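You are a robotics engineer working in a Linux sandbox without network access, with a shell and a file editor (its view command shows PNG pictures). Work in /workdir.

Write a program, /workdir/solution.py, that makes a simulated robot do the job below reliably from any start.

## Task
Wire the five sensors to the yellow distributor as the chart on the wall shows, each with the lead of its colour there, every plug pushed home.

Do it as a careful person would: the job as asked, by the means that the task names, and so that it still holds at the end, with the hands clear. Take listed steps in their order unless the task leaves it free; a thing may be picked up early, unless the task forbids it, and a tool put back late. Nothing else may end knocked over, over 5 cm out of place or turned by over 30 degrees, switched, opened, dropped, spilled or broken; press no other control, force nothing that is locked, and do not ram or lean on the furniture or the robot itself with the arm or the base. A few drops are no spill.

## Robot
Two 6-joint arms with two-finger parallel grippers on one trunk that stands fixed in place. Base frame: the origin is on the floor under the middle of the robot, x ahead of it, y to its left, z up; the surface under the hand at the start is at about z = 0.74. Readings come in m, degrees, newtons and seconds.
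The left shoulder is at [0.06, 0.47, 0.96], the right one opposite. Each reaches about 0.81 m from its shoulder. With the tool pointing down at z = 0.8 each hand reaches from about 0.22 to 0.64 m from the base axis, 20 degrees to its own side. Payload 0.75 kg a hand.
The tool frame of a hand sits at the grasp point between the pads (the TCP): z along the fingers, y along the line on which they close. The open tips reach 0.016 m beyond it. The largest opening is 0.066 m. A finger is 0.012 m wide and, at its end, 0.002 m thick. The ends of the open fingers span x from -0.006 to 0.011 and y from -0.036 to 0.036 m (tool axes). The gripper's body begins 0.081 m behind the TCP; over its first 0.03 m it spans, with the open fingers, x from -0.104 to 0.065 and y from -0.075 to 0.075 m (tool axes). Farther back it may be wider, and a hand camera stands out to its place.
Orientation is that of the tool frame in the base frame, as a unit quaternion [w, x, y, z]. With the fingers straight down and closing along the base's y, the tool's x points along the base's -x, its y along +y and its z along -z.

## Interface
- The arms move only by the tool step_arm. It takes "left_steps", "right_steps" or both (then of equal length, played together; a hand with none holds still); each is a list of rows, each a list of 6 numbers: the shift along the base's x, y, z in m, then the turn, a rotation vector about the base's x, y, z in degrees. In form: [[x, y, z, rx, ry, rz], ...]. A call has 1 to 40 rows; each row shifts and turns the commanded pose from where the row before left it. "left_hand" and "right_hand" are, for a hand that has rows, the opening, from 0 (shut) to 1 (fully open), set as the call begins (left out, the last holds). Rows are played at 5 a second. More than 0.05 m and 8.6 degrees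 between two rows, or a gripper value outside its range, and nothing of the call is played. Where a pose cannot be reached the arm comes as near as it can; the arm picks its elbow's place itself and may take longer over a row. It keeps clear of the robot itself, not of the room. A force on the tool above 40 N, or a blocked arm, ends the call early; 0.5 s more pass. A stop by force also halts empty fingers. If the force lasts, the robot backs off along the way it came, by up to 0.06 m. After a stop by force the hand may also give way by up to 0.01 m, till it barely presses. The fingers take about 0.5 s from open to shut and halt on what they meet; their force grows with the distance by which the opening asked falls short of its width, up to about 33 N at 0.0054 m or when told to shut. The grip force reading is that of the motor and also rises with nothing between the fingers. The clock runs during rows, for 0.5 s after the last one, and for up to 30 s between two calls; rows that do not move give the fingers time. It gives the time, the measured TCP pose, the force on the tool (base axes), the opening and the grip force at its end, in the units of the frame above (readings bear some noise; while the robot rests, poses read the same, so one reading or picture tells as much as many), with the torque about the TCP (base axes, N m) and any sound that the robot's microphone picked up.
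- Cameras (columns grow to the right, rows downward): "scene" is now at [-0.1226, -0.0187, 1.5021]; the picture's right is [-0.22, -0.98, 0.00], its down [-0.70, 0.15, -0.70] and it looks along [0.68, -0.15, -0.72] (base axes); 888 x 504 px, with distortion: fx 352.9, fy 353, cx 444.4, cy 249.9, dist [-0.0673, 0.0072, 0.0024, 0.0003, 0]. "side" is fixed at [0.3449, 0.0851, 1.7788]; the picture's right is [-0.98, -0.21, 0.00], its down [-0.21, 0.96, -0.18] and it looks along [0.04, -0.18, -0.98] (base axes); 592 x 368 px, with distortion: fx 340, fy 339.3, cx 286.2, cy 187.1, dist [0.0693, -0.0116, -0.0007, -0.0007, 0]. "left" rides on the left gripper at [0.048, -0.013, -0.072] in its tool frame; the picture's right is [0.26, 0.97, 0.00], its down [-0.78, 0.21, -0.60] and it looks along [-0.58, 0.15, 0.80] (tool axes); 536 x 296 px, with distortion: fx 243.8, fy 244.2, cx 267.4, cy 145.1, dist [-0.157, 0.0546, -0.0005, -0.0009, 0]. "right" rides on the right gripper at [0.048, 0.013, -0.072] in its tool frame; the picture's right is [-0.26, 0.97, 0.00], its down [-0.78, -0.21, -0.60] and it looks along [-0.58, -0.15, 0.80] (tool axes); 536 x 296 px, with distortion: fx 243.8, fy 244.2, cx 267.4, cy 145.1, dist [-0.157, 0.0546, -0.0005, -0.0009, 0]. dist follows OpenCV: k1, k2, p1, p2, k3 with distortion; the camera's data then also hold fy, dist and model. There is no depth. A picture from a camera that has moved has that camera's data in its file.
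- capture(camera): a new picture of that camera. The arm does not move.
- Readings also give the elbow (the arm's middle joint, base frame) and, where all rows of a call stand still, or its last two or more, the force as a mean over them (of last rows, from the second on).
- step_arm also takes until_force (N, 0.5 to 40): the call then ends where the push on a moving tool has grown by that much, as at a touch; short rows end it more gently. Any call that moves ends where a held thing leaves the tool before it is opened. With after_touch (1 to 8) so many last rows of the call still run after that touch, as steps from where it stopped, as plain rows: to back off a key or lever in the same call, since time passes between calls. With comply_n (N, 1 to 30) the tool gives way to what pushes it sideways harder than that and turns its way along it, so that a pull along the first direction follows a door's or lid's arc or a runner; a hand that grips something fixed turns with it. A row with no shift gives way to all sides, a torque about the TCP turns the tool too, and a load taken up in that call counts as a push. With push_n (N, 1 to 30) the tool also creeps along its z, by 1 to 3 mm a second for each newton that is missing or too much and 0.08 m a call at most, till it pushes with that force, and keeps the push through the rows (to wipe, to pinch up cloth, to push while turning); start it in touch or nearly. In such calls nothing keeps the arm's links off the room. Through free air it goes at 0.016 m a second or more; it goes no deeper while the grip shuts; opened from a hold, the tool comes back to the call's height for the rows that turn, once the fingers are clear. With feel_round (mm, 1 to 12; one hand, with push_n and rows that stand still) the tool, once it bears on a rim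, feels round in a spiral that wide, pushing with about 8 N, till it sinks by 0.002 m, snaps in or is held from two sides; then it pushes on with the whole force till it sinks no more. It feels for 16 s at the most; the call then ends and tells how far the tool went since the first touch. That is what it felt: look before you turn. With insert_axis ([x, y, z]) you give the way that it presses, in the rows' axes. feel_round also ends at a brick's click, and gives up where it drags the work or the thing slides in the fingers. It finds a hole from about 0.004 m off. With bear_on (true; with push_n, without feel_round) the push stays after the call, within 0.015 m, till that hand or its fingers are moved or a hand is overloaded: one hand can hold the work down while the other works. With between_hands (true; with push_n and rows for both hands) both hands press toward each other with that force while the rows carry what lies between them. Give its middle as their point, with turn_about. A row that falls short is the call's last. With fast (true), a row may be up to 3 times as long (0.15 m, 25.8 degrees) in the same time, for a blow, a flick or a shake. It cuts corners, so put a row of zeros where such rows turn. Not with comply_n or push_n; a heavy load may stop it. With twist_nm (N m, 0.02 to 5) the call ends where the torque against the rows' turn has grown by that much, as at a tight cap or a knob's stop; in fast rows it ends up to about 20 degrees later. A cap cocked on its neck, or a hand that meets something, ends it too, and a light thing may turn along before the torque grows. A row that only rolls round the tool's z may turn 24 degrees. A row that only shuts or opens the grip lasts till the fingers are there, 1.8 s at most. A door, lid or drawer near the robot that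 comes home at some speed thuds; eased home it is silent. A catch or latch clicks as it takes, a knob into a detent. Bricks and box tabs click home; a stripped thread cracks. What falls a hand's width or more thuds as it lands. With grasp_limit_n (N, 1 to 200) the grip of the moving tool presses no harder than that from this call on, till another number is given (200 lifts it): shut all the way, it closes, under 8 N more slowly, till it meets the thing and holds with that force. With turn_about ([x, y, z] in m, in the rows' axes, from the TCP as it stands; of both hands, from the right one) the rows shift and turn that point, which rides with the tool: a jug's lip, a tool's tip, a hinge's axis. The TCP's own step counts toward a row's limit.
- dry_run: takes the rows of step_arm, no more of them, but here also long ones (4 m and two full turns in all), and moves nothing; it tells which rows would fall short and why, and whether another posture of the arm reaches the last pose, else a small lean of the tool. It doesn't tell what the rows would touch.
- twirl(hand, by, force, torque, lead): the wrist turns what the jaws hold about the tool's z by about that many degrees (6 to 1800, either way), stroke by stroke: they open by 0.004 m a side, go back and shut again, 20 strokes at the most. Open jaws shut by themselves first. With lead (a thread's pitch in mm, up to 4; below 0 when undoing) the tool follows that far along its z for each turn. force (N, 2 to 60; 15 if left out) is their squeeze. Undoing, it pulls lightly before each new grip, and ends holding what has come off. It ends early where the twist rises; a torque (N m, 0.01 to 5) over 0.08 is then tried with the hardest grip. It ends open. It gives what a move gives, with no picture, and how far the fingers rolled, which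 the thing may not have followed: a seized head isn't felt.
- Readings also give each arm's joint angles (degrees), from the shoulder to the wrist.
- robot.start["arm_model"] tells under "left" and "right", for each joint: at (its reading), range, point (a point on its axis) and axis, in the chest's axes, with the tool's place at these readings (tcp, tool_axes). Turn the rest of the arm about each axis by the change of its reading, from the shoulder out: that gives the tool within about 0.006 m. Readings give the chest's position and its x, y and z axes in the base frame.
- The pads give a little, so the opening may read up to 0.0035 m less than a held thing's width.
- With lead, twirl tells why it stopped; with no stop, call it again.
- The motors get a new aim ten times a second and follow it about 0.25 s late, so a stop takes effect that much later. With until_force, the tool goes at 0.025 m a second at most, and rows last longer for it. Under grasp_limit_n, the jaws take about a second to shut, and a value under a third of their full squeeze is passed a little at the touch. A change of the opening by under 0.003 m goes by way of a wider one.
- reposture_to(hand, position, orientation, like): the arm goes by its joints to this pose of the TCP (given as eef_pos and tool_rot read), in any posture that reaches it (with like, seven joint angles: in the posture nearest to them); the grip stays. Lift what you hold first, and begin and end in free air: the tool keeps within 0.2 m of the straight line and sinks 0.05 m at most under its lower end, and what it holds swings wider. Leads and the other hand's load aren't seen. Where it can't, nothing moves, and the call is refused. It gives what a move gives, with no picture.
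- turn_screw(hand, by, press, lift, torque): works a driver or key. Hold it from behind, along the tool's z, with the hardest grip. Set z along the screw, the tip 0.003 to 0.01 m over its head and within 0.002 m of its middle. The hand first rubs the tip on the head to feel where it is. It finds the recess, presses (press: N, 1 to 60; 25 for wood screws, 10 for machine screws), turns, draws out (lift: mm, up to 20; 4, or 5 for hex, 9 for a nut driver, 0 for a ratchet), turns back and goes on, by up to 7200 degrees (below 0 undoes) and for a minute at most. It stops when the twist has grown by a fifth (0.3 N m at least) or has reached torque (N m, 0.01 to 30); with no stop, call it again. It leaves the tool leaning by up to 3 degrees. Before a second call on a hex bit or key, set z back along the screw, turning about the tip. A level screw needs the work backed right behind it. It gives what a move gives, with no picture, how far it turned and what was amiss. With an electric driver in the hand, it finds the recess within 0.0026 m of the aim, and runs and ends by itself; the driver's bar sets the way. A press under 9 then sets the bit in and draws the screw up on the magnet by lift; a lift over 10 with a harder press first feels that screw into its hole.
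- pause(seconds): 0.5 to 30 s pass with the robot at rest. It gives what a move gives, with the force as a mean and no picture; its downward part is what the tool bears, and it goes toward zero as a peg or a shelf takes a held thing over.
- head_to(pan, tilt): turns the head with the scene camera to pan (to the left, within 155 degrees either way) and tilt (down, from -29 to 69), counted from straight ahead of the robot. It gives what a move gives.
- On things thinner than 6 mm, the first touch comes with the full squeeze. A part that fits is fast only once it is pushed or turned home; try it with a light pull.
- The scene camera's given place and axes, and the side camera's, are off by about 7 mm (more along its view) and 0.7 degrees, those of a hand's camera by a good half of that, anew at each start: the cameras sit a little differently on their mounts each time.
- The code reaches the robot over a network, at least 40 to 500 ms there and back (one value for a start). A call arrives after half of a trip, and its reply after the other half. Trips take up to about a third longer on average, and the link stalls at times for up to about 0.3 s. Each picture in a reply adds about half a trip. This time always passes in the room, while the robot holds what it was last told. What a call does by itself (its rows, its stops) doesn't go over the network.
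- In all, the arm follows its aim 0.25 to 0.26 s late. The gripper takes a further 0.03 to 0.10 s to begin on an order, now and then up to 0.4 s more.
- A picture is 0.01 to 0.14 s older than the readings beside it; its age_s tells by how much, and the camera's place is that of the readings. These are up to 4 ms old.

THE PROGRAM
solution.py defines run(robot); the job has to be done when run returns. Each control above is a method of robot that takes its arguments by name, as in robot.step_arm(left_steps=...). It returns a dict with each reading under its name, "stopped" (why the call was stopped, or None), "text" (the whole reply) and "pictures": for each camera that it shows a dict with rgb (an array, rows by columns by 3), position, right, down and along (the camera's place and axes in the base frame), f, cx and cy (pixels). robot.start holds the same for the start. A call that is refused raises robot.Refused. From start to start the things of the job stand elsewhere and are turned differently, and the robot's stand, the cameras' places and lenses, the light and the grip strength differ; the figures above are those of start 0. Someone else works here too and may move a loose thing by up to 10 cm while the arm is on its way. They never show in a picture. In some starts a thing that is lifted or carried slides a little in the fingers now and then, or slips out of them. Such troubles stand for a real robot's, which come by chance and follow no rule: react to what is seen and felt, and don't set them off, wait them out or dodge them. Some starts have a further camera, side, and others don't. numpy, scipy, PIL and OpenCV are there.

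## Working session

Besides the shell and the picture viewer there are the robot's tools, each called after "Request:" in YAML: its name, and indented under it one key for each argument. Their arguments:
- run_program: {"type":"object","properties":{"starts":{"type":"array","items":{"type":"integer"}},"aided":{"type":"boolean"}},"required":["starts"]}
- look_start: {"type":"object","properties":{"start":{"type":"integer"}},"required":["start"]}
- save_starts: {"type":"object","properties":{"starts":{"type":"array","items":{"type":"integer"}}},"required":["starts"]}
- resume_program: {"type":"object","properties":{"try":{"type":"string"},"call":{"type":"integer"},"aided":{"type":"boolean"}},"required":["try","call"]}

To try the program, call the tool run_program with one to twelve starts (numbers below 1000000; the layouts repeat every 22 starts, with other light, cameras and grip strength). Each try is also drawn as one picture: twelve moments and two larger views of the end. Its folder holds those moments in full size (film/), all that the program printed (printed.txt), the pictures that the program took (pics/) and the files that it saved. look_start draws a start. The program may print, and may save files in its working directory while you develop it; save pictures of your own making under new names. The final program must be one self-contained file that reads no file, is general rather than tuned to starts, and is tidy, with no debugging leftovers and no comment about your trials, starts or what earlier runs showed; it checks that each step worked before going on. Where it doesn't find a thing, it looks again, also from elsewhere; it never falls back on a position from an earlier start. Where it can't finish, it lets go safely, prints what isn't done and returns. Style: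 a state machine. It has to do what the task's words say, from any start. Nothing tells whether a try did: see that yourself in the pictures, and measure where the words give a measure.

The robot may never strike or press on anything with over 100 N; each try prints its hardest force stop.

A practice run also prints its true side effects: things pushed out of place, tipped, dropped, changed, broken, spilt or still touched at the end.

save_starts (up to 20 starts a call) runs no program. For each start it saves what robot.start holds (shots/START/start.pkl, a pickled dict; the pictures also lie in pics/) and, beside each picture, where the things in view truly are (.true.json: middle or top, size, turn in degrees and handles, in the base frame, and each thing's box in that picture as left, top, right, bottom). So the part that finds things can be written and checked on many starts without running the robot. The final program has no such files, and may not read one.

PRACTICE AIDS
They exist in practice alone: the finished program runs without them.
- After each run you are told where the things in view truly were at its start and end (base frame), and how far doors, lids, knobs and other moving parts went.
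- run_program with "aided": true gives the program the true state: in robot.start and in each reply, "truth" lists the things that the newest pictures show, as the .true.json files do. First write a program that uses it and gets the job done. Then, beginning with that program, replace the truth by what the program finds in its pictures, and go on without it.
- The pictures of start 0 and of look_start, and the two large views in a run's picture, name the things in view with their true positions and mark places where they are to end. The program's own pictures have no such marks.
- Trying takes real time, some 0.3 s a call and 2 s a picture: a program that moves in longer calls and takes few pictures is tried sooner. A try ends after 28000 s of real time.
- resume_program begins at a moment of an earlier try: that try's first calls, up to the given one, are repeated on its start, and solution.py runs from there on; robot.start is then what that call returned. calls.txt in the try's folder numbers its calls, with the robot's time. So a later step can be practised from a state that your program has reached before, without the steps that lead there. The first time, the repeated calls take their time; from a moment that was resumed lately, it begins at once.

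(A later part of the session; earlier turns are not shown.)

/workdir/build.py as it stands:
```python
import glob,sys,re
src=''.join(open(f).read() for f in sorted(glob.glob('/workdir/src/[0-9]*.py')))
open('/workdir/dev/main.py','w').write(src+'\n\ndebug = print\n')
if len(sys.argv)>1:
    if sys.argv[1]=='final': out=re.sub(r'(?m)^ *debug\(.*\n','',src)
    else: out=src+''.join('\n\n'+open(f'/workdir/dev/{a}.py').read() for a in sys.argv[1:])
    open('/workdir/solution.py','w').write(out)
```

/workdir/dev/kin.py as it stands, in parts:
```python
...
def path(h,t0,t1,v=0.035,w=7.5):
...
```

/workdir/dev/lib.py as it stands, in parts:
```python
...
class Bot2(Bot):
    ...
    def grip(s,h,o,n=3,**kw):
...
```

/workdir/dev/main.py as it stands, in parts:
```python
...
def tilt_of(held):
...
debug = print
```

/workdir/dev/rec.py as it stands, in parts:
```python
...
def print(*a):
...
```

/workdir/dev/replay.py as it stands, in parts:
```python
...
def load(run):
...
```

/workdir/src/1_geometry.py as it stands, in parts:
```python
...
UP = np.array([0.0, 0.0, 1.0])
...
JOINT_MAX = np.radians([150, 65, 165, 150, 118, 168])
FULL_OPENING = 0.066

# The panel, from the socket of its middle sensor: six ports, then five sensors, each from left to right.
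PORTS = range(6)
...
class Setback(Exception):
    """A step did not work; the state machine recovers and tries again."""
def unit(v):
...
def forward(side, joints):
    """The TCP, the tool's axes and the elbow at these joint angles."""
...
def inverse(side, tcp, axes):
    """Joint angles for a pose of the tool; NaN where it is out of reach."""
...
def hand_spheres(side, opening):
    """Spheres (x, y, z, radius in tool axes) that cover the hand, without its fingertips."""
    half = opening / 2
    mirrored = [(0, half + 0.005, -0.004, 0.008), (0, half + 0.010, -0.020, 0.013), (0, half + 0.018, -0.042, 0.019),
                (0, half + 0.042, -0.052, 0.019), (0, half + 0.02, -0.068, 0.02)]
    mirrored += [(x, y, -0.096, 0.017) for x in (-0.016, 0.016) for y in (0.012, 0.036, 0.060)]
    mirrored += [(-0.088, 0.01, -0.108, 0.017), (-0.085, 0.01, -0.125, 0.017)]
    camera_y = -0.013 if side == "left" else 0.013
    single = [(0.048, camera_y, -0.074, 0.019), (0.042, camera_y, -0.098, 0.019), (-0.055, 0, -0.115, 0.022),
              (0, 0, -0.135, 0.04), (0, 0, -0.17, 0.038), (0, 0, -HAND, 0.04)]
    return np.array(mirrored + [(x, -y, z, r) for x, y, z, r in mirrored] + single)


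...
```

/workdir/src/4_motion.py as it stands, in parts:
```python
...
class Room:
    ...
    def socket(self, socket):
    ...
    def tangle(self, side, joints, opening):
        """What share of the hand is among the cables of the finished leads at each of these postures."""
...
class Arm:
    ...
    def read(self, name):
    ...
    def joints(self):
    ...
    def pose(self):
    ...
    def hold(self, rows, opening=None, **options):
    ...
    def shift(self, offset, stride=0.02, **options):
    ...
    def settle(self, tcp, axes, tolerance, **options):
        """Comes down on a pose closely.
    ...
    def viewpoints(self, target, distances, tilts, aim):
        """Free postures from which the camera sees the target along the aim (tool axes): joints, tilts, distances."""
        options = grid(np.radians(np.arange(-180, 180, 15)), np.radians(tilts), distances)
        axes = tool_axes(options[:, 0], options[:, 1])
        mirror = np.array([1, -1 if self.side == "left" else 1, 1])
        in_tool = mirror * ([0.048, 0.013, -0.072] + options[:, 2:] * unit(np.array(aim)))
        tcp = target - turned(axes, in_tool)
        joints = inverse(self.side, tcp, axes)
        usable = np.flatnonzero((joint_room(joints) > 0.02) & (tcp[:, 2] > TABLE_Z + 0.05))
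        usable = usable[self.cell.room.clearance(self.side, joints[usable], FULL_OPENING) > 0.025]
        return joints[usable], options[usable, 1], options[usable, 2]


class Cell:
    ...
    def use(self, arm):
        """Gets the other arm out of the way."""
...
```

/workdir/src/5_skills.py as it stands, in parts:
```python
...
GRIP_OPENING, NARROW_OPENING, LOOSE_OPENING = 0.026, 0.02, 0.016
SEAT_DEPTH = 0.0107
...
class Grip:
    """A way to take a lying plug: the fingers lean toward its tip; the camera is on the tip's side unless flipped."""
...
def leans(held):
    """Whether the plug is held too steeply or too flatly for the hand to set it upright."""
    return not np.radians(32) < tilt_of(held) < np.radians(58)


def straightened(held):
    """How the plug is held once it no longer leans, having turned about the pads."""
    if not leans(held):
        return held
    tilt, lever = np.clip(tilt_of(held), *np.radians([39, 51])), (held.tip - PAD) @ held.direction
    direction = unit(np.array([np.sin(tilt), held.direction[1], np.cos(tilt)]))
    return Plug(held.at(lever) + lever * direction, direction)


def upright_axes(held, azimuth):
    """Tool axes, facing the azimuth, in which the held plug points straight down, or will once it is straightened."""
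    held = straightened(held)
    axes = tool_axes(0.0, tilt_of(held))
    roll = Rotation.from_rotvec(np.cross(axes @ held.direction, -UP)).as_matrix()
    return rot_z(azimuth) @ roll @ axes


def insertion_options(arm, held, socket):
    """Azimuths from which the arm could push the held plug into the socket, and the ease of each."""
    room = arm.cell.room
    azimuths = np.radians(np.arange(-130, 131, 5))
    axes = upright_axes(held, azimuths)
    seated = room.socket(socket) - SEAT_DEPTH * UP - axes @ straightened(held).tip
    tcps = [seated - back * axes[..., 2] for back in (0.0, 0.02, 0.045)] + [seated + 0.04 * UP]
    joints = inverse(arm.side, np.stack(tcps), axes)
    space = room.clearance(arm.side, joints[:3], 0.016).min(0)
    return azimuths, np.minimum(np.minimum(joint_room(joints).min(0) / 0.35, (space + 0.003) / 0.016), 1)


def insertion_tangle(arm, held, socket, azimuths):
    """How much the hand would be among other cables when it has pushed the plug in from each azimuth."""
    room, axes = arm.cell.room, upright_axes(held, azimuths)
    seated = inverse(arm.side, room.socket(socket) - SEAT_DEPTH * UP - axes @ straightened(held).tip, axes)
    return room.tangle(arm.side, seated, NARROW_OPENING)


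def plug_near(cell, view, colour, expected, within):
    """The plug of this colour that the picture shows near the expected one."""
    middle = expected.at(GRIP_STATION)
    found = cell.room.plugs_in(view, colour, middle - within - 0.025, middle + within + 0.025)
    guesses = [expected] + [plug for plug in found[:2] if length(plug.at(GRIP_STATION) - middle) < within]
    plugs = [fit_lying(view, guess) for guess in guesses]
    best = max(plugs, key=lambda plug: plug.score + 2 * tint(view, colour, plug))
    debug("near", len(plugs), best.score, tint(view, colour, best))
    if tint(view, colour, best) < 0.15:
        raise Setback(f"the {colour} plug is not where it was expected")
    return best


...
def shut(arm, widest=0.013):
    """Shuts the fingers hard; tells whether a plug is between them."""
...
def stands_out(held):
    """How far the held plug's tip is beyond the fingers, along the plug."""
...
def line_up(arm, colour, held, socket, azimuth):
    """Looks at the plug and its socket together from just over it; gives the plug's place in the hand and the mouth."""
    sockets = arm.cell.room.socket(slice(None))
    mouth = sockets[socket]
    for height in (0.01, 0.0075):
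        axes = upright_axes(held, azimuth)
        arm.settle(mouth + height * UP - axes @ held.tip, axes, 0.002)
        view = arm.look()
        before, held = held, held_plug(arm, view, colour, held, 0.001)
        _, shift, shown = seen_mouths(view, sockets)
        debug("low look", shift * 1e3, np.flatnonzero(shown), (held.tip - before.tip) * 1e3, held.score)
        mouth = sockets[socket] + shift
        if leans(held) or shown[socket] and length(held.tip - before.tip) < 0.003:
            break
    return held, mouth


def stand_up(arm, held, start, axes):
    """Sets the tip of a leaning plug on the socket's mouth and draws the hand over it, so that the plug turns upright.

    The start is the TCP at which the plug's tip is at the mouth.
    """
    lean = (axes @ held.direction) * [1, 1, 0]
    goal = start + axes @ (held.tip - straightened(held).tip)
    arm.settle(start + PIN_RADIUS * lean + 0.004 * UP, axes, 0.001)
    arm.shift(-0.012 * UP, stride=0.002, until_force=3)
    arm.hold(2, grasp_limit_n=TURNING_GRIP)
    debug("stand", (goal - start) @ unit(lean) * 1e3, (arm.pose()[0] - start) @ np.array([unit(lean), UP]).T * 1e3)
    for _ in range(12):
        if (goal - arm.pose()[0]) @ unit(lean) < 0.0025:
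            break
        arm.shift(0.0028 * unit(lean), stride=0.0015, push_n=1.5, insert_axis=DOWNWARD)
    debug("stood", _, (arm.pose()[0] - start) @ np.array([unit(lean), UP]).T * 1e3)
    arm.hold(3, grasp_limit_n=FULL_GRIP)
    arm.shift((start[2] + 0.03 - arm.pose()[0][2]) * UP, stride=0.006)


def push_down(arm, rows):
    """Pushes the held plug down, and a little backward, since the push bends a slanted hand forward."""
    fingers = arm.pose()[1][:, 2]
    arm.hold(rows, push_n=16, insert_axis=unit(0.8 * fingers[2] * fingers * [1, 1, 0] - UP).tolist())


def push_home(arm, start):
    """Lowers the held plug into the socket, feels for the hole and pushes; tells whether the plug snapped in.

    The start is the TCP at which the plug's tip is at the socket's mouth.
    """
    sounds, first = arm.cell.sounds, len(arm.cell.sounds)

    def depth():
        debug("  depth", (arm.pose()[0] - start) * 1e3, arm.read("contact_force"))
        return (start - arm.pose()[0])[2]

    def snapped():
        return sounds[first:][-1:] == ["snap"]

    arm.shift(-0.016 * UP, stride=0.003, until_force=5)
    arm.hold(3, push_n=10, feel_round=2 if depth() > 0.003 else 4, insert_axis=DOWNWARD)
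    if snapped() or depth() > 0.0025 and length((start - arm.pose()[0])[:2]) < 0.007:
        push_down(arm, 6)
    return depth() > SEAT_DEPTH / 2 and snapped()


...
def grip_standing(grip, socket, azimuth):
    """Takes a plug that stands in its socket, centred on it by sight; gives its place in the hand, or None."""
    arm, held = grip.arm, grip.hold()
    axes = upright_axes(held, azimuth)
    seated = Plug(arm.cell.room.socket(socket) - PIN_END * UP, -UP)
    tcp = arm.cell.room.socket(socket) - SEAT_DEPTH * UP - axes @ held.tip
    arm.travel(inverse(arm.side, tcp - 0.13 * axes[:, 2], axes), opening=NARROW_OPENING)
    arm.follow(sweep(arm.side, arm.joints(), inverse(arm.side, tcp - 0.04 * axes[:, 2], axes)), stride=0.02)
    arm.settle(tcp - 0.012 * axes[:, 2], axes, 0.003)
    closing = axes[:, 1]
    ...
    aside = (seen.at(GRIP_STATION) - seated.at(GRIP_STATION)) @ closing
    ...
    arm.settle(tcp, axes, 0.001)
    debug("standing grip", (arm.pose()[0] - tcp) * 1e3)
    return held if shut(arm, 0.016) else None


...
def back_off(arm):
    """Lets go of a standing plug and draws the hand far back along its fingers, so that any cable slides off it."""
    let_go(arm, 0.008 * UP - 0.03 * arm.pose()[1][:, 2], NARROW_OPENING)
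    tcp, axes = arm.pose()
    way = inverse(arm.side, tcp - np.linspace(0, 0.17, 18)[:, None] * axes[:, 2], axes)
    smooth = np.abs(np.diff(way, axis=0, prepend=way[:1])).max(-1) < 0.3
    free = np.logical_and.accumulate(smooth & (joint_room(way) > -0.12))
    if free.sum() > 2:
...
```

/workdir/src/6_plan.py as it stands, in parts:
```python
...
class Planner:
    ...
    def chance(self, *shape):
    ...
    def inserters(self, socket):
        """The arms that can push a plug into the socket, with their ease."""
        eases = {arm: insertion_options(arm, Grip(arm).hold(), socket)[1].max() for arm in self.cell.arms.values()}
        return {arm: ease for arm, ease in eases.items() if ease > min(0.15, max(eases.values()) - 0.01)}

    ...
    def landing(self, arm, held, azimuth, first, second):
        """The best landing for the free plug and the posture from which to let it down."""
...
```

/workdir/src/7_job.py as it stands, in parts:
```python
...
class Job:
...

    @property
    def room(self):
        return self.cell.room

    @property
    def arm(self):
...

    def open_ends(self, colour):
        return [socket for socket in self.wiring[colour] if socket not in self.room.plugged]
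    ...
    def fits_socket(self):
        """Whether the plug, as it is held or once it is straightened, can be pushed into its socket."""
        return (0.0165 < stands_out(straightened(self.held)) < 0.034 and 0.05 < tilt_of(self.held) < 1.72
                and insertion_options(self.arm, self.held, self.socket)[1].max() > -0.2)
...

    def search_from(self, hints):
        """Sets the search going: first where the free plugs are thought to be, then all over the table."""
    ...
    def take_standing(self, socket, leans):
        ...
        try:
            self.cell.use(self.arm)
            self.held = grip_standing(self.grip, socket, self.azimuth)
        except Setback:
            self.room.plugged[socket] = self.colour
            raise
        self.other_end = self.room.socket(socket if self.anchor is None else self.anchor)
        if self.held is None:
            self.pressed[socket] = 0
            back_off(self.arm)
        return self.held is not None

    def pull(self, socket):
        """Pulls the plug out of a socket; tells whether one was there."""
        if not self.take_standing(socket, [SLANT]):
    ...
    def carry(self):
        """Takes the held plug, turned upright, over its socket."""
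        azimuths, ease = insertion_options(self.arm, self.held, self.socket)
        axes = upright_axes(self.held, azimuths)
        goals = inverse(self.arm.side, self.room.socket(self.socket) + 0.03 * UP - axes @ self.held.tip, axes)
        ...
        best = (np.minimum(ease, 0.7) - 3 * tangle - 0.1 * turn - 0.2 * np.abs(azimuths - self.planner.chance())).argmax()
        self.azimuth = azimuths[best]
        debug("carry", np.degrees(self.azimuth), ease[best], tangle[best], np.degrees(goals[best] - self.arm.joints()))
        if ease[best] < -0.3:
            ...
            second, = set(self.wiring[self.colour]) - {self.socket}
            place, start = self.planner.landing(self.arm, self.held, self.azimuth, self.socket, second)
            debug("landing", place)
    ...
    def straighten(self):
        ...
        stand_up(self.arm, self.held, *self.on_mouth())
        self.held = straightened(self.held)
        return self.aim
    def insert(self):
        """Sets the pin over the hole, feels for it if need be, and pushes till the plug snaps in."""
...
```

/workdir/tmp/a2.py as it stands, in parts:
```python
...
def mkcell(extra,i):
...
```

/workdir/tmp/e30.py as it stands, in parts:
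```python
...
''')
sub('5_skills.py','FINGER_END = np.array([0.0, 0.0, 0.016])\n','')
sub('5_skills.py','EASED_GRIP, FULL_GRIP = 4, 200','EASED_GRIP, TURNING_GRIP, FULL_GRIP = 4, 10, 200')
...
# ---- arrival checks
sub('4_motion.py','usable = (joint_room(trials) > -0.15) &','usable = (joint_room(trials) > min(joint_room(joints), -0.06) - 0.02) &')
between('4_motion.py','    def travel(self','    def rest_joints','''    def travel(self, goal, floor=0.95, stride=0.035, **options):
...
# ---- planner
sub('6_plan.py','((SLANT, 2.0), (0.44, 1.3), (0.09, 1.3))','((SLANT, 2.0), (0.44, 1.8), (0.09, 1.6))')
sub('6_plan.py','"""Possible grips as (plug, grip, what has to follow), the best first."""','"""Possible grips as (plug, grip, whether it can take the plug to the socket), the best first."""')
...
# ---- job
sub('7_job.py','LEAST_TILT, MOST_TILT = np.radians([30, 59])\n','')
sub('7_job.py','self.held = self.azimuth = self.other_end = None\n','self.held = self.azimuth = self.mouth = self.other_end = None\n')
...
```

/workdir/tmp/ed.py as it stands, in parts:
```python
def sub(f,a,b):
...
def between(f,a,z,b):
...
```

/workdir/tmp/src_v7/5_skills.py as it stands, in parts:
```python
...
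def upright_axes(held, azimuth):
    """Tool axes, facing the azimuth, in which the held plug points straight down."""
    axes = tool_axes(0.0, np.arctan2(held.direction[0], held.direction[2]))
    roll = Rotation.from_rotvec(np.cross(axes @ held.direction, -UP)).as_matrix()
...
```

```bash
cd /workdir && export OMP_NUM_THREADS=1; grep -h -B3 -A1 "stopped on its way" runs/027_start*/log.txt | cut -c1-260; grep -c "stopped on its way" runs/023_start*/log.txt | tr '\n' ' '; python - <<'E'
import pickle,numpy as np
np.set_printoptions(precision=3,suppress=True,linewidth=200)
log,extra=pickle.load(open('runs/027_start43/log.pkl','rb'))
for i in list(range(155,164))+list(range(188,193))+list(range(274,279)):
    n,k,r=log[i]; s='left' if i<170 else 'right'
    rows={a[:1]:(len(b),np.sum(b,0)[:3]) for a,b in k.items() if a.endswith('steps')}
    print(i,rows,r.get(s+'_eef_pos'),r.get(s+'_joint angles'),r.get(s+'_contact_force'),r.get(s+'_width'),r.get('stopped'))
E
cat tmp/r2.py; ls runs/027_start43/film | head -20
```

```text
[156 278]  depth [ 0.058 0.06 -10.639] [-2.6, 2.3, 15.5]
[156 278] == release blue 0 
[159 285]  > stopped in row 9 (left): the force on the tool passed its limit at 40 N (the readings are from after the stop)
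[159 285] Setback: the left arm was stopped on its way.
[159 285] == recover blue 0 
--
[189 344] == release grey 9 
[191 346]  > stopped in row 3 (right): the force on the tool passed its limit at 51 N (the readings are from after the stop)
[192 347]  > stopped in row 4 (right): the force on the tool passed its limit at 52 N (the readings are from after the stop)
[192 347] Setback: the right arm was stopped on its way.
[192 347] == recover grey 9 
--
[275 502] == release yellow 6 
[277 504]  > stopped in row 3 (right): the force on the tool passed its limit at 48 N (the readings are from after the stop)
[278 506]  > stopped in row 4 (right): the force on the tool passed its limit at 47 N (the readings are from after the stop)
[278 506] Setback: the right arm was stopped on its way.
[278 506] == recover yellow 6 
--
[580 1042]  depth [ -2.532 2.15 -11.622] [2.8, -7.3, 8.8]
[580 1042] == release orange 4 
[583 1047]  > heard: pop | stopped in row 9 (left): the force on the tool passed its limit at 40 N (the readings are from after the stop)
[583 1047] Setback: the left arm was stopped on its way.
[583 1047] == recover orange 4 
--
[520 1122]  depth [ 0.061 -0.439 -10.043] [-5.0, -7.0, 15.7]
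[520 1122] == release grey 1 
[523 1129]  > stopped in row 10 (right): the force on the tool passed its limit at 40 N (the readings are from after the stop)
[523 1129] Setback: the right arm was stopped on its way.
[523 1129] == recover grey 1 
runs/023_start17/log.txt:0 runs/023_start19/log.txt:0 runs/023_start20/log.txt:0 runs/023_start21/log.txt:2 runs/023_start22/log.txt:0 runs/023_start23/log.txt:0 runs/023_start25/log.txt:0 runs/023_start29/log.txt:1 runs/023_start33/log.txt:1 runs/023_start34/log.txt:0 runs/023_start38/log.txt:0 runs/023_start40/log.txt:1 155 {'l': (6, array([0., 0., 0.]))} [0.4823, -0.0089, 0.7922] [56.0, 50.8, 0.0, 74.3, -60.4, 28.0, 85.1] [-2.6, 2.3, 15.5] 0.0108 None
156 {'l': (3, array([0., 0., 0.]))} [0.4817, -0.0081, 0.7918] [56.0, 50.7, 0.0, 74.2, -59.5, 28.4, 84.4] [-2.5, 4.1, 1.0] 0.0194 None
157 {'l': (4, array([-0.02 ,  0.008,  0.029]))} [0.461, 0.0085, 0.7896] [56.7, 47.1, 0.0, 81.2, -61.1, 28.0, 87.6] [8.3, -7.2, -3.8] 0.0194 None
158 {'l': (12, array([-0.11 ,  0.04 ,  0.123]))} [0.4129, 0.0644, 0.8205] [59.1, 34.6, 0.0, 97.0, -58.2, 33.8, 88.8] [1.0, 5.0, -1.1] 0.0194 stopped in row 9 (left hand): the force on the tool passed its limit at 40 N (the readings are from after the stop); the commanded pose is now the measured one
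159 {'l': (3, array([0., 0., 0.]))} [0.413, 0.063, 0.8208] [59.1, 34.6, 0.0, 96.8, -58.0, 33.5, 89.2] [-0.7, 5.5, -1.8] 0.0258 None
160 {'l': (5, array([-0.019,  0.004,  0.053]))} [0.4123, 0.0851, 0.8266] [58.2, 32.7, 0.0, 97.7, -52.3, 37.7, 83.6] [3.7, -1.2, -1.4] 0.0258 stopped in row 5 (left hand): the force on the tool passed its limit at 40 N (the readings are from after the stop); the commanded pose is now the measured one
161 {'l': (18, array([-0.112,  0.383,  0.204]))} [0.414, 0.0997, 0.8333] [57.4, 32.3, 0.0, 95.3, -45.2, 43.9, 73.9] [3.1, -3.3, -5.5] 0.0258 stopped in row 5 (left hand): the force on the tool passed its limit at 40 N (the readings are from after the stop); the commanded pose is now the measured one
162 {'l': (32, array([-0.113,  0.369,  0.197]))} [0.4133, 0.11, 0.8426] [57.0, 32.5, 0.0, 91.9, -39.8, 51.4, 66.0] [4.1, -4.0, -3.8] 0.0258 stopped in row 7 (left hand): the force on the tool passed its limit at 40 N (the readings are from after the stop); the commanded pose is now the measured one
163 {'l': (16, array([-0.113,  0.358,  0.188]))} [0.3034, 0.4617, 1.0374] [1.2, -22.4, 0.0, 116.8, 1.0, 84.6, 1.3] [5.1, -1.1, 2.7] 0.0258 None
188 {'r': (6, array([0., 0., 0.]))} [0.3638, -0.1441, 0.8028] [65.1, 30.5, 0.0, 119.8, -89.8, 43.8, 139.4] [-6.7, -7.4, 21.8] 0.0106 None
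189 {'r': (3, array([0., 0., 0.]))} [0.3604, -0.144, 0.7919] [65.2, 31.7, 0.0, 119.8, -90.2, 42.8, 140.0] [-0.5, 0.2, 5.4] 0.0237 None
190 {'r': (3, array([-0.023, -0.   ,  0.028]))} [0.3603, -0.1441, 0.7922] [64.9, 31.4, 0.0, 119.8, -89.5, 42.1, 139.0] [5.4, 3.3, -4.9] 0.0238 stopped in row 3 (right hand): the force on the tool passed its limit at 51 N (the readings are from after the stop); the commanded pose is now the measured one
191 {'r': (12, array([-0.123, -0.003,  0.117]))} [0.3604, -0.1442, 0.7922] [64.8, 31.3, 0.0, 119.7, -89.2, 42.0, 138.6] [2.6, 2.6, -4.8] 0.0238 stopped in row 4 (right hand): the force on the tool passed its limit at 52 N (the readings are from after the stop); the commanded pose is now the measured one
192 {'l': (3, array([0., 0., 0.]))} [0.3605, -0.1441, 0.7922] [64.8, 31.3, 0.0, 119.7, -89.2, 42.0, 138.6] [0.5, -0.5, 0.6] 0.0237 None
274 {'r': (6, array([0., 0., 0.]))} [0.3614, 0.0446, 0.8126] [74.1, 51.4, 0.0, 72.8, -65.9, 54.9, 108.6] [-4.1, -7.1, 16.8] 0.0108 None
275 {'r': (3, array([0., 0., 0.]))} [0.3582, 0.0449, 0.7995] [74.3, 52.5, 0.0, 73.0, -65.9, 53.8, 109.0] [2.2, 2.7, 5.6] 0.0222 None
276 {'r': (3, array([-0.023, -0.002,  0.027]))} [0.3577, 0.0447, 0.7997] [74.2, 52.0, 0.0, 73.8, -66.2, 52.9, 109.2] [-0.2, -3.9, -0.1] 0.0222 stopped in row 3 (right hand): the force on the tool passed its limit at 48 N (the readings are from after the stop); the commanded pose is now the measured one
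277 {'r': (12, array([-0.127, -0.014,  0.111]))} [0.3573, 0.0446, 0.7998] [74.1, 51.7, 0.0, 74.3, -66.4, 52.5, 109.9] [1.9, -1.0, -2.8] 0.0222 stopped in row 4 (right hand): the force on the tool passed its limit at 47 N (the readings are from after the stop); the commanded pose is now the measured one
278 {'r': (3, array([0., 0., 0.]))} [0.3582, 0.0433, 0.8005] [74.1, 51.8, 0.0, 74.2, -66.4, 53.0, 109.7] [-0.4, -3.4, 1.9] 0.0264 None
import sys; sys.path.insert(0,'/workdir/tmp')
from a2 import *
run=sys.argv[1]; a,b=int(sys.argv[2]),int(sys.argv[3])
shots,log,extra=load(run); ims=[]
for s in shots:
    if a<=s['i']<=b:
        im=(255*(cv2.imread(s['file'])/255)**.8).astype(np.uint8); im=cv2.resize(im,(536,296)); cv2.putText(im,'%d %s'%(s['i'],s['cam']),(2,14),0,.5,(0,0,255)); ims.append(im)
ims=ims[:12]
ims+=[ims[0]*0]*(-len(ims)%3)
cv2.imwrite('/workdir/tmp/v.png',np.vstack([np.hstack(ims[k:k+3]) for k in range(0,len(ims),3)]))
00_0s.png
01_116s.png
02_230s.png
03_502s.png
04_764s.png
05_1102s.png
06_1338s.png
07_1793s.png
08_1989s.png
09_2177s.png
10_2414s.png
11_2712s.png
```

```bash
cd /workdir && export OMP_NUM_THREADS=1; python - <<'E'
import pickle,numpy as np,glob
np.set_printoptions(precision=0,suppress=True,linewidth=250)
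for d in sorted(glob.glob('runs/027_start*'))+sorted(glob.glob('runs/023_start*'))[:8]:
    log,extra=pickle.load(open(d+'/log.pkl','rb')); out=[]
    for st in extra['states']:
        if st[1]=='release':
            i=st[0]; k=log[i][1]; s='left' if 'left_steps' in k else 'right'
            p=[np.array(log[j][2][s+'_eef_pos']) for j in (i-1,i,i+1)]
            out.append('%.0f/%.0f/w%.0f%s'%((p[1]-p[0])[2]*1e3,(p[2]-p[1])[2]*1e3,log[i][2][s+'_width']*1e3,'!' if any(log[j][2]['stopped'] for j in (i+1,i+2)) else ''))
    print(d[-7:],' '.join(out))
E
python tmp/r2.py 027_start43 144 170
```

```text
start43 0/-2/w20 -0/-2/w19! -11/0/w24! -7/8/w20 -13/0/w22! -4/3/w20 1/-6/w20 -6/6/w20 -9/15/w20 -9/9/w20
start44 -10/1/w20 -8/2/w20 0/8/w20 -0/2/w20 0/-5/w20 0/-0/w20 -0/5/w20 0/4/w20 0/11/w20 1/-0/w20 -9/5/w20 -5/3/w20
start45 -8/7/w20 -8/5/w20 -10/15/w20 -7/7/w20 -8/11/w20 -10/7/w20 -12/1/w20! -7/8/w20 -7/12/w20 -9/19/w20 -7/11/w20 -9/14/w20 -8/14/w20 -7/11/w20 -4/2/w20
start51 -7/4/w21 -6/5/w21 -10/11/w20 0/3/w20 -1/-6/w20! -1/-3/w20 1/5/w19 -7/9/w21 -0/-8/w20 -0/-6/w20 -1/-1/w21 0/-3/w20 -9/0/w21
start17 -3/-5/w20 -14/13/w20 -9/18/w20 -11/12/w20 -10/9/w20 -8/14/w21 -12/19/w20 -8/11/w21 -7/22/w20 -6/13/w21
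start19 -10/12/w20 0/-4/w20 -0/1/w20 0/-1/w20 -1/-12/w20 -1/-2/w20 1/-3/w20 0/-1/w20 -0/-2/w20 0/-12/w20 0/-3/w20
start20 
start21 0/-5/w20 -0/-5/w20 -10/5/w24! -5/7/w19 -14/2/w23! 0/2/w20 0/-9/w20 -10/4/w20 -9/18/w20 -5/9/w20 -11/2/w22! -12/4/w22! -1/4/w20Traceback (most recent call last):
  File "<stdin>", line 8, in <module>
IndexError: list index out of range
```

View /workdir/tmp/v.png

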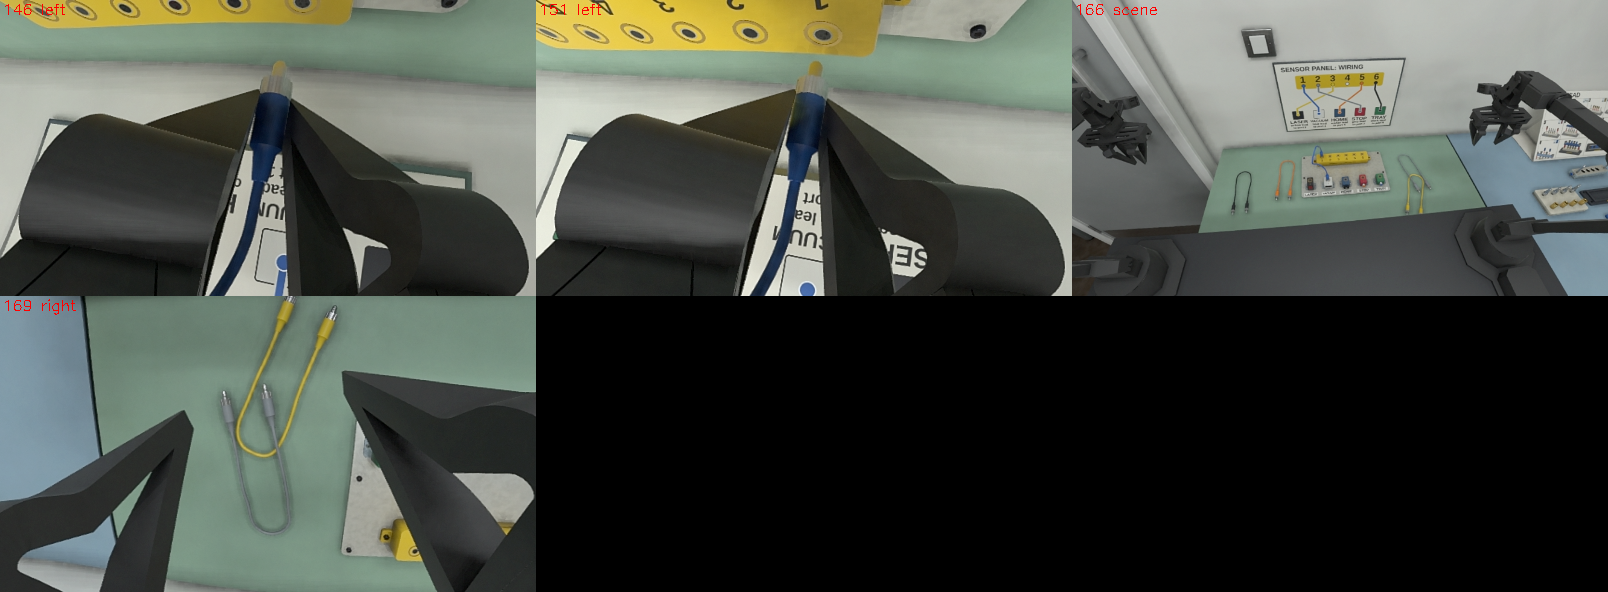

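```bash
cd /workdir && export OMP_NUM_THREADS=1; python tmp/r2.py 027_start44 333 445; awk -F'[][ ]' '$2>=333 && $2<=445' runs/027_start44/log.txt | grep "low look\|depth" | cut -c1-120
```

```text
[339 594] low look [0. 0. 0.] [] [-0.295 0.052 -0.261] 1.210
[357 614] low look [0. 0. 0.] [] [-0.15 -0.464 -0.214] 1.022
[360 618] low look [0. 0. 0.] [] [ 0.206 -0.287 -0.602] 1.032
[364 624]  depth [ 0.508 -0.727 0.937] [0.5, 0.4, -0.1]
[365 642]  depth [ 0.989 2.957 -3.413] [4.6, 7.3, 6.3]
[366 644]  depth [ 1.25 2.377 -3.749] [-1.3, 3.2, 17.0]
[372 650] low look [0. 0. 0.] [] [ 1.394 -0.267 -0.241] 0.879
[374 652] low look [0. 0. 0.] [] [-1.276 0.219 -0.397] 0.982
[386 675] low look [0. 0. 0.] [] [-0.776 -0.228 -0.368] 0.843
[403 697] low look [0. 0. 0.] [] [ 0.157 0.028 -0.194] 1.032
[405 699] low look [0. 0. 0.] [] [ 0.309 -1.297 -0.437] 1.120
[410 707]  depth [ 0.861 0.844 -9.715] [-8.4, -3.9, 4.3]
[411 725]  depth [ 3.069 2.082 -14.377] [0.8, -1.5, 11.4]
[412 727]  depth [ 3.456 1.885 -14.787] [-9.3, -5.1, 17.9]
[419 735] low look [0. 0. 0.] [] [-1.429 -0.603 0.214] 0.901
[421 737] low look [0. 0. 0.] [] [ 1.648 -0.209 -0.942] 1.029
[430 756] low look [0. 0. 0.] [] [ 1.458 -2.791 0.545] 1.106
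[432 758] low look [0. 0. 0.] [] [ 1.697 1.787 -0.346] 0.969
[437 767]  depth [ 2.404 0.703 -6.098] [-1.5, -1.3, 2.7]
[438 784]  depth [ 1.933 0.721 -15.49 ] [1.6, 1.1, 12.2]
[439 786]  depth [ 2.606 -0.565 -17.493] [-7.7, -4.0, 17.5]
```

View /workdir/tmp/v.png

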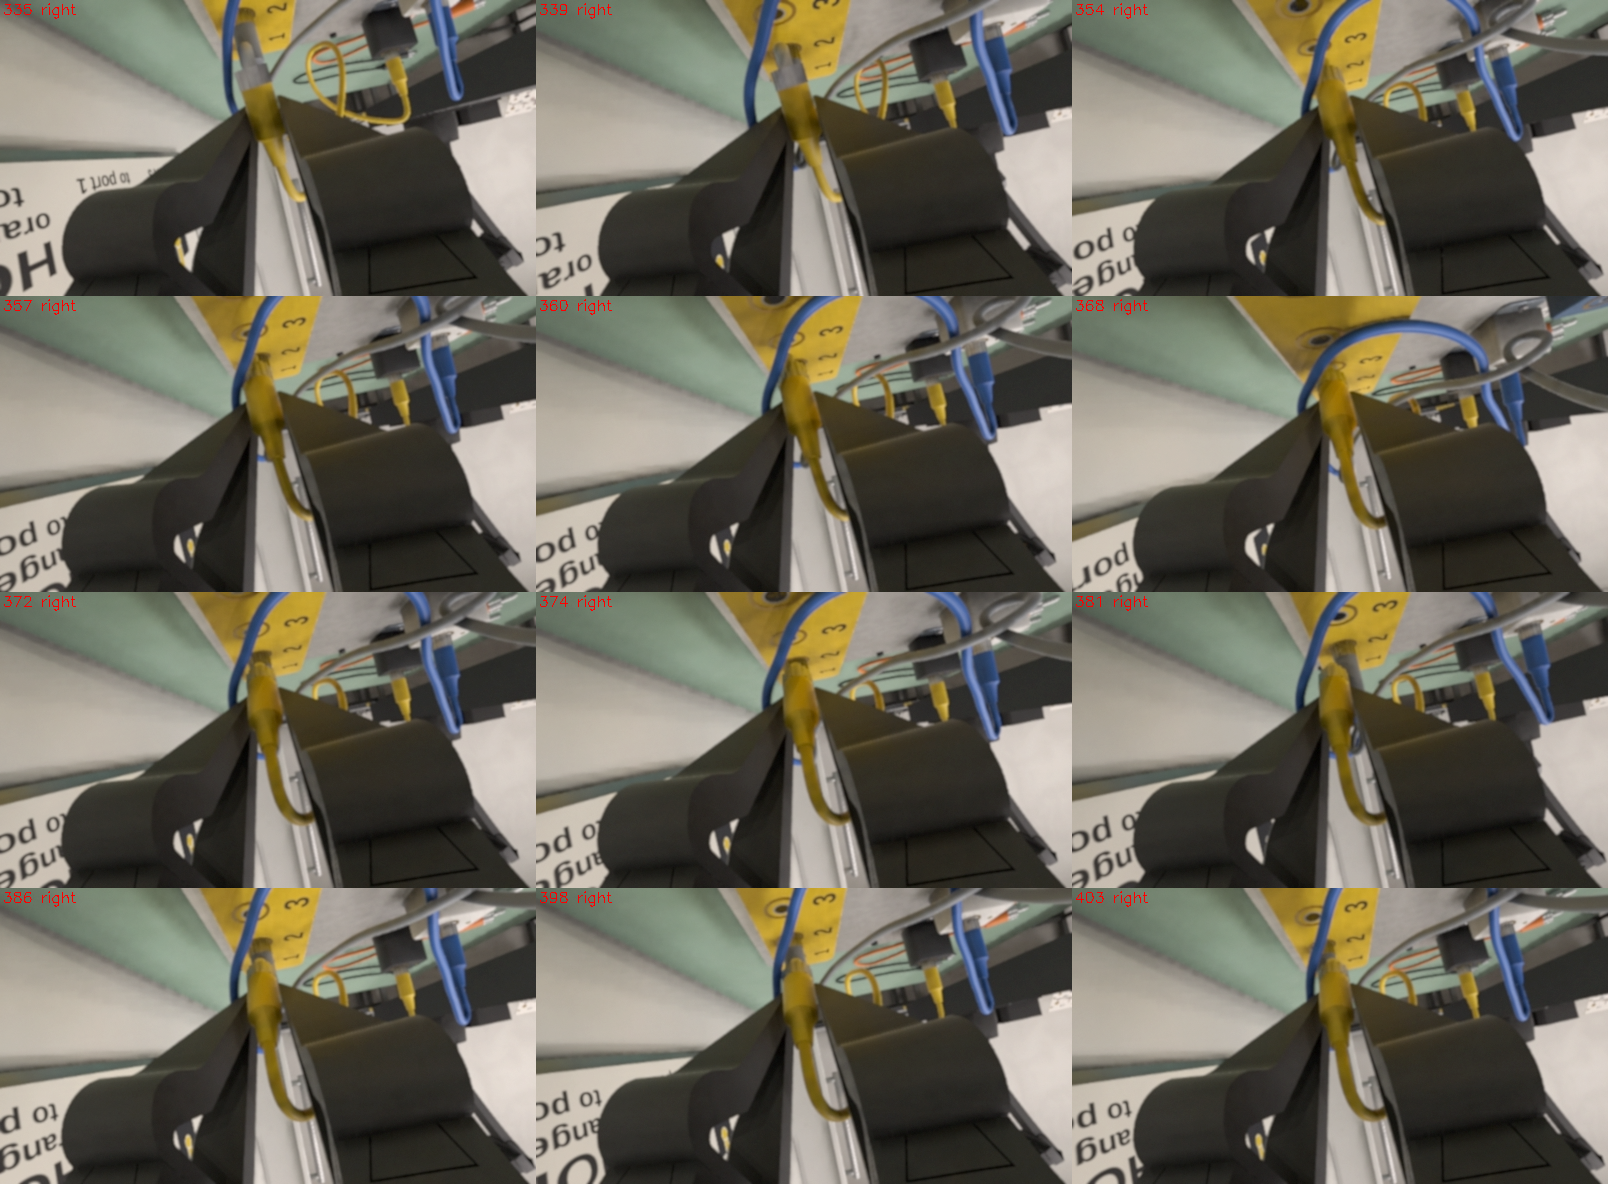

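```bash
cd /workdir && export OMP_NUM_THREADS=1 && cat > tmp/e31.py <<'E'
import sys,re; sys.path.insert(0,'/workdir/tmp')
from ed import *
sub('5_skills.py','''points straight down, or will once it is straightened."""
    held = straightened(held)
''','''points straight down."""
''')
sub('5_skills.py','axes @ straightened(held).tip\n    tcps','axes @ held.tip\n    tcps')
between('5_skills.py','def insertion_tangle','def plug_near','''def hindrance(arm, held, socket, azimuths):
    """For each azimuth, how much the hand is among other cables, and other plugs are seen right behind the held one."""
    room, axes = arm.cell.room, upright_axes(held, azimuths)
    tcp = room.socket(socket) - SEAT_DEPTH * UP - axes @ held.tip
    sight = unit((room.socket(socket) - tcp - axes @ HAND_CAMERA[arm.side]) * [1, 1, 0])
    others = (room.socket([k for k in room.plugged if k != socket]) - room.socket(socket)) * [1, 1, 0]
    behind, beside = sight @ others.T, np.cross(UP, sight) @ others.T
    in_line = ((0 < behind) & (behind < 0.045)) * np.maximum(1 - (beside / 0.011) ** 2, 0)
    return room.tangle(arm.side, inverse(arm.side, tcp, axes), NARROW_OPENING) + 0.15 * in_line.sum(1)


''')
sub('1_geometry.py','FULL_OPENING = 0.066\n','FULL_OPENING = 0.066\nHAND_CAMERA = {"left": np.array([0.048, -0.013, -0.072]), "right": np.array([0.048, 0.013, -0.072])}\n')
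sub('1_geometry.py','camera_y = -0.013 if side == "left" else 0.013','camera_y = HAND_CAMERA[side][1]')
sub('4_motion.py','in_tool = mirror * ([0.048, 0.013, -0.072] + options[:, 2:] * unit(np.array(aim)))','in_tool = HAND_CAMERA[self.side] + options[:, 2:] * unit(mirror * aim)')
sub('6_plan.py','insertion_tangle','hindrance')
sub('5_skills.py','''        axes = upright_axes(held, azimuth)
        arm.settle(mouth''','''        axes = upright_axes(straightened(held), azimuth)
        arm.settle(mouth''')
sub('5_skills.py','np.radians(32) < tilt_of(held) < np.radians(58)','np.radians(31) < tilt_of(held) < np.radians(59)')
sub('5_skills.py','np.radians([39, 51])','np.radians([43, 49])')
sub('5_skills.py','@ unit(lean) < 0.0025:','@ unit(lean) < 0.002:')
between('5_skills.py','def push_down','def push_home','''def push_line(arm):
    """The way to push a held plug: down, and a little backward, since the push bends a slanted hand forward."""
    fingers = arm.pose()[1][:, 2]
    return unit(0.8 * fingers[2] * fingers * [1, 1, 0] - UP)


def push_down(arm, rows):
    arm.hold(rows, push_n=16, insert_axis=push_line(arm).tolist())


''')
sub('5_skills.py','''so that any cable slides off it."""
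''','''so that any cable slides off it."""
    for _ in range(2):
        if arm.read("contact_force")[2] > 8:
            arm.shift(-0.011 * push_line(arm), stride=0.006)
    debug("eased off", arm.read("contact_force"))
''')
sub('5_skills.py','''"""Lets go of a standing plug and draws the hand far back along its fingers, so that any cable slides off it."""''','''"""Stops pushing a standing plug, lets go and draws the hand far back along its fingers, to slip off any cable."""''')
sub('5_skills.py','''gives its place in the hand, or None."""
    arm, held = grip.arm''','''tells whether there is one."""
    arm, held = grip.arm''')
sub('5_skills.py','''    return held if shut(arm, 0.016) else None
''','''    if shut(arm, 0.016):
        return True
    missed = arm.read("width") > 0.009 or seen.score > 1.4
    back_off(arm)
    if missed:
        raise Setback("the fingers don't get round the standing plug")
    return False
''')
between('7_job.py','''        try:
            self.cell.use(self.arm)''','    def pull(self','''        try:
            self.cell.use(self.arm)
            found = grip_standing(self.grip, socket, self.azimuth)
        except Setback:
            self.room.plugged[socket] = self.colour
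            raise
        self.held = self.grip.hold()
        self.other_end = self.room.socket(socket if self.anchor is None else self.anchor)
        if not found:
            self.pressed[socket] = 0
        return found

''')
between('6_plan.py','        eases = {arm: insertion_options','        return {arm: ease','''        eases = {}
        for arm in self.cell.arms.values():
            azimuths, ease = insertion_options(arm, Grip(arm).hold(), socket)
            eases[arm] = (np.minimum(ease, 0.7) - hindrance(arm, Grip(arm).hold(), socket, azimuths)).max()
''')
between('7_job.py','        return (0.0165 < stands_out','    def search_from','''        return (0.0165 < stands_out(self.upright) < 0.034 and 0.05 < tilt_of(self.held) < 1.72
                and insertion_options(self.arm, self.upright, self.socket)[1].max() > -0.2)

    def on_mouth(self):
        """The pose that sets the held plug's tip on the mouth of its socket."""
        axes = upright_axes(self.upright, self.azimuth)
        return self.mouth - axes @ self.held.tip, axes

''')
sub('7_job.py','    def open_ends(self','''    @property
    def upright(self):
        return straightened(self.held)

    def open_ends(self''')
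between('7_job.py','''        azimuths, ease = insertion_options(self.arm, self.held, self.socket)
        axes =''','        self.azimuth = azimuths[best]','''        azimuths, ease = insertion_options(self.arm, self.upright, self.socket)
        axes = upright_axes(self.upright, azimuths)
        goals = inverse(self.arm.side, self.room.socket(self.socket) + 0.03 * UP - axes @ self.upright.tip, axes)
        turn = np.nan_to_num(np.abs(goals - self.arm.joints()).max(-1))
        costs = (3 * hindrance(self.arm, self.upright, self.socket, azimuths) - np.minimum(ease, 0.7) + 0.1 * turn
                 + 0.2 * np.abs(azimuths - self.planner.chance()))
        best = costs.argmin()
''')
sub('7_job.py','ease[best], tangle[best],','ease[best], costs[best],')
sub('7_job.py','self.planner.landing(self.arm, self.held,','self.planner.landing(self.arm, self.upright,')
sub('7_job.py','''            azimuths, ease = insertion_options(self.arm, self.held, self.socket)
            self.azimuth = azimuths[(np''','''            azimuths, ease = insertion_options(self.arm, self.upright, self.socket)
            self.azimuth = azimuths[(np''')
sub('7_job.py','self.held = straightened(self.held)','self.held = self.upright')
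E
python tmp/e31.py && python build.py rec devrun && cat > tmp/r12.py <<'E'
import sys; sys.path.insert(0,'/workdir/tmp')
from a2 import *
np.set_printoptions(precision=2,suppress=True,linewidth=220)
for run in ('027_start44','027_start45','027_start51','023_start17','023_start19','023_start34'):
    log,extra=pickle.load(open(f'/workdir/runs/{run}/log.pkl','rb'))
    c,st=mkcell(extra,200); print(run,c.calibration.values[:2])
    pl={}
    for col,ends in (('blue',(7,0)),('grey',(9,1)),('yellow',(6,2)),('orange',(8,4)),('black',(10,5))):
        c.room.plugged=dict(pl); out=''
        for s in ends:
            for arm in c.arms.values():
                h=Grip(arm).hold(); az,e=insertion_options(arm,h,s); H=hindrance(arm,h,s,az)
                k=(3*H-np.minimum(e,0.7)+0.2*np.abs(az)).argmin(); best=(np.minimum(e,.7)-H).max()
                if best>-0.1: out+=' | %d%s %.2f az %.0f e%.2f h%.2f'%(s,arm.side[0],best,np.degrees(az[k]),e[k],H[k])
        print('  ',col,out)
        for s in ends: pl[s]=col
E
python tmp/r12.py
```

```text
027_start44 [ 0.38 -0.1 ]
   blue  | 7l 0.70 az -5 e0.72 h0.00 | 7r 0.70 az 0 e1.00 h0.00 | 0l 0.64 az -20 e0.64 h0.00 | 0r 0.70 az 10 e0.77 h0.00
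   grey  | 9l 0.23 az -45 e0.26 h0.03 | 9r 0.70 az 0 e1.00 h0.00 | 1l -0.09 az -90 e0.13 h0.22 | 1r 0.70 az 75 e0.70 h0.00
   yellow  | 6l 0.70 az -5 e1.00 h0.00 | 6r 0.68 az 0 e0.67 h0.01 | 2r 0.55 az 75 e0.79 h0.15
   orange  | 8l 0.40 az -20 e0.45 h0.05 | 8r 0.68 az 0 e1.00 h0.02 | 4r 0.70 az 70 e0.79 h0.01
   black  | 10r 0.70 az 0 e0.89 h0.01 | 5r 0.70 az 65 e0.72 h0.00
027_start45 [ 0.32 -0.09]
   blue  | 7l 0.70 az -95 e0.77 h0.00 | 7r 0.70 az -25 e0.59 h0.00 | 0l 0.70 az -5 e0.70 h0.00 | 0r 0.70 az 0 e0.73 h0.00
   grey  | 9l 0.45 az -40 e0.47 h0.02 | 9r 0.70 az -30 e1.00 h0.00 | 1l -0.01 az 0 e0.29 h0.30 | 1r 0.67 az 80 e0.70 h0.03
   yellow  | 6l 0.70 az -90 e0.75 h0.00 | 6r 0.44 az -15 e0.27 h0.00 | 2r 0.53 az 80 e0.80 h0.17
   orange  | 8r 0.35 az -25 e0.32 h0.07 | 4r 0.70 az 75 e0.84 h0.00
   black  | 10r 0.70 az 85 e0.68 h0.00 | 5r 0.70 az 70 e0.77 h0.00
027_start51 [ 0.37 -0.04]
   blue  | 7l 0.70 az 0 e1.00 h0.00 | 7r 0.70 az 0 e0.70 h0.00 | 0l 0.70 az 0 e0.77 h0.00 | 0r 0.56 az 25 e0.56 h0.00
   grey  | 9l 0.62 az -30 e0.62 h0.00 | 9r 0.70 az 0 e1.00 h0.00 | 1l 0.21 az 0 e0.51 h0.30 | 1r 0.66 az 80 e0.70 h0.03
   yellow  | 6l 0.70 az -5 e1.00 h0.00 | 6r 0.63 az 25 e0.71 h0.07 | 2r 0.53 az 80 e0.85 h0.17
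   orange  | 8l 0.67 az -10 e0.76 h0.03 | 8r 0.68 az 0 e1.00 h0.02 | 4r 0.70 az 75 e0.77 h0.00
   black  | 10l -0.00 az -40 e0.13 h0.13 | 10r 0.70 az 5 e1.00 h0.00 | 5r 0.70 az 75 e0.88 h0.00
023_start17 [ 0.36 -0.19]
   blue  | 7l 0.53 az -35 e0.51 h0.00 | 7r 0.70 az 0 e1.00 h0.00 | 0l 0.14 az -40 e0.14 h0.00 | 0r 0.70 az 0 e1.00 h0.00
   grey  | 9r 0.70 az -5 e0.73 h0.00 | 1r 0.70 az 70 e0.76 h0.01
   yellow  | 6l 0.70 az -15 e0.74 h0.00 | 6r 0.70 az -5 e1.00 h0.00 | 2r 0.55 az 75 e1.00 h0.15
   orange  | 8r 0.68 az 0 e1.00 h0.02 | 4r 0.70 az 70 e1.00 h0.01
   black  | 10r 0.70 az 80 e0.75 h0.00 | 5r 0.70 az 60 e0.92 h0.01
023_start19 [0.37 0.01]
   blue  | 7l 0.70 az 0 e1.00 h0.00 | 7r 0.70 az 20 e0.70 h0.00 | 0l 0.70 az 0 e1.00 h0.00 | 0r 0.27 az 35 e0.26 h0.00
   grey  | 9l 0.70 az -15 e0.78 h0.00 | 9r 0.70 az 0 e1.00 h0.00 | 1l 0.43 az 10 e0.70 h0.27 | 1r 0.45 az 75 e0.46 h0.00
   yellow  | 6l 0.70 az -5 e1.00 h0.00 | 6r 0.39 az 40 e0.49 h0.10 | 2l 0.14 az 5 e0.58 h0.44 | 2r 0.43 az 80 e0.59 h0.16
   orange  | 8l 0.68 az 0 e0.95 h0.02 | 8r 0.68 az 0 e0.77 h0.02 | 4l 0.16 az -15 e0.47 h0.37 | 4r 0.70 az 80 e0.88 h0.00
   black  | 10l 0.33 az -25 e0.40 h0.08 | 10r 0.70 az 5 e1.00 h0.00 | 5r 0.70 az 75 e0.71 h0.00
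023_start34 [ 0.42 -0.14]
   blue  | 7l 0.66 az -25 e0.60 h0.00 | 7r 0.70 az 0 e1.00 h0.00 | 0l 0.18 az -30 e0.16 h0.00 | 0r 0.70 az 0 e0.69 h0.00
   grey  | 9r 0.70 az 0 e1.00 h0.00 | 1r 0.70 az 70 e0.73 h0.01
   yellow  | 6l 0.70 az -5 e0.78 h0.00 | 6r 0.70 az -5 e0.80 h0.00 | 2r 0.54 az 75 e1.00 h0.16
   orange  | 8r 0.68 az 0 e1.00 h0.02 | 4r 0.70 az 75 e1.00 h0.00
   black  | 10r 0.70 az 0 e0.67 h0.01 | 5r 0.70 az 60 e0.76 h0.01
```

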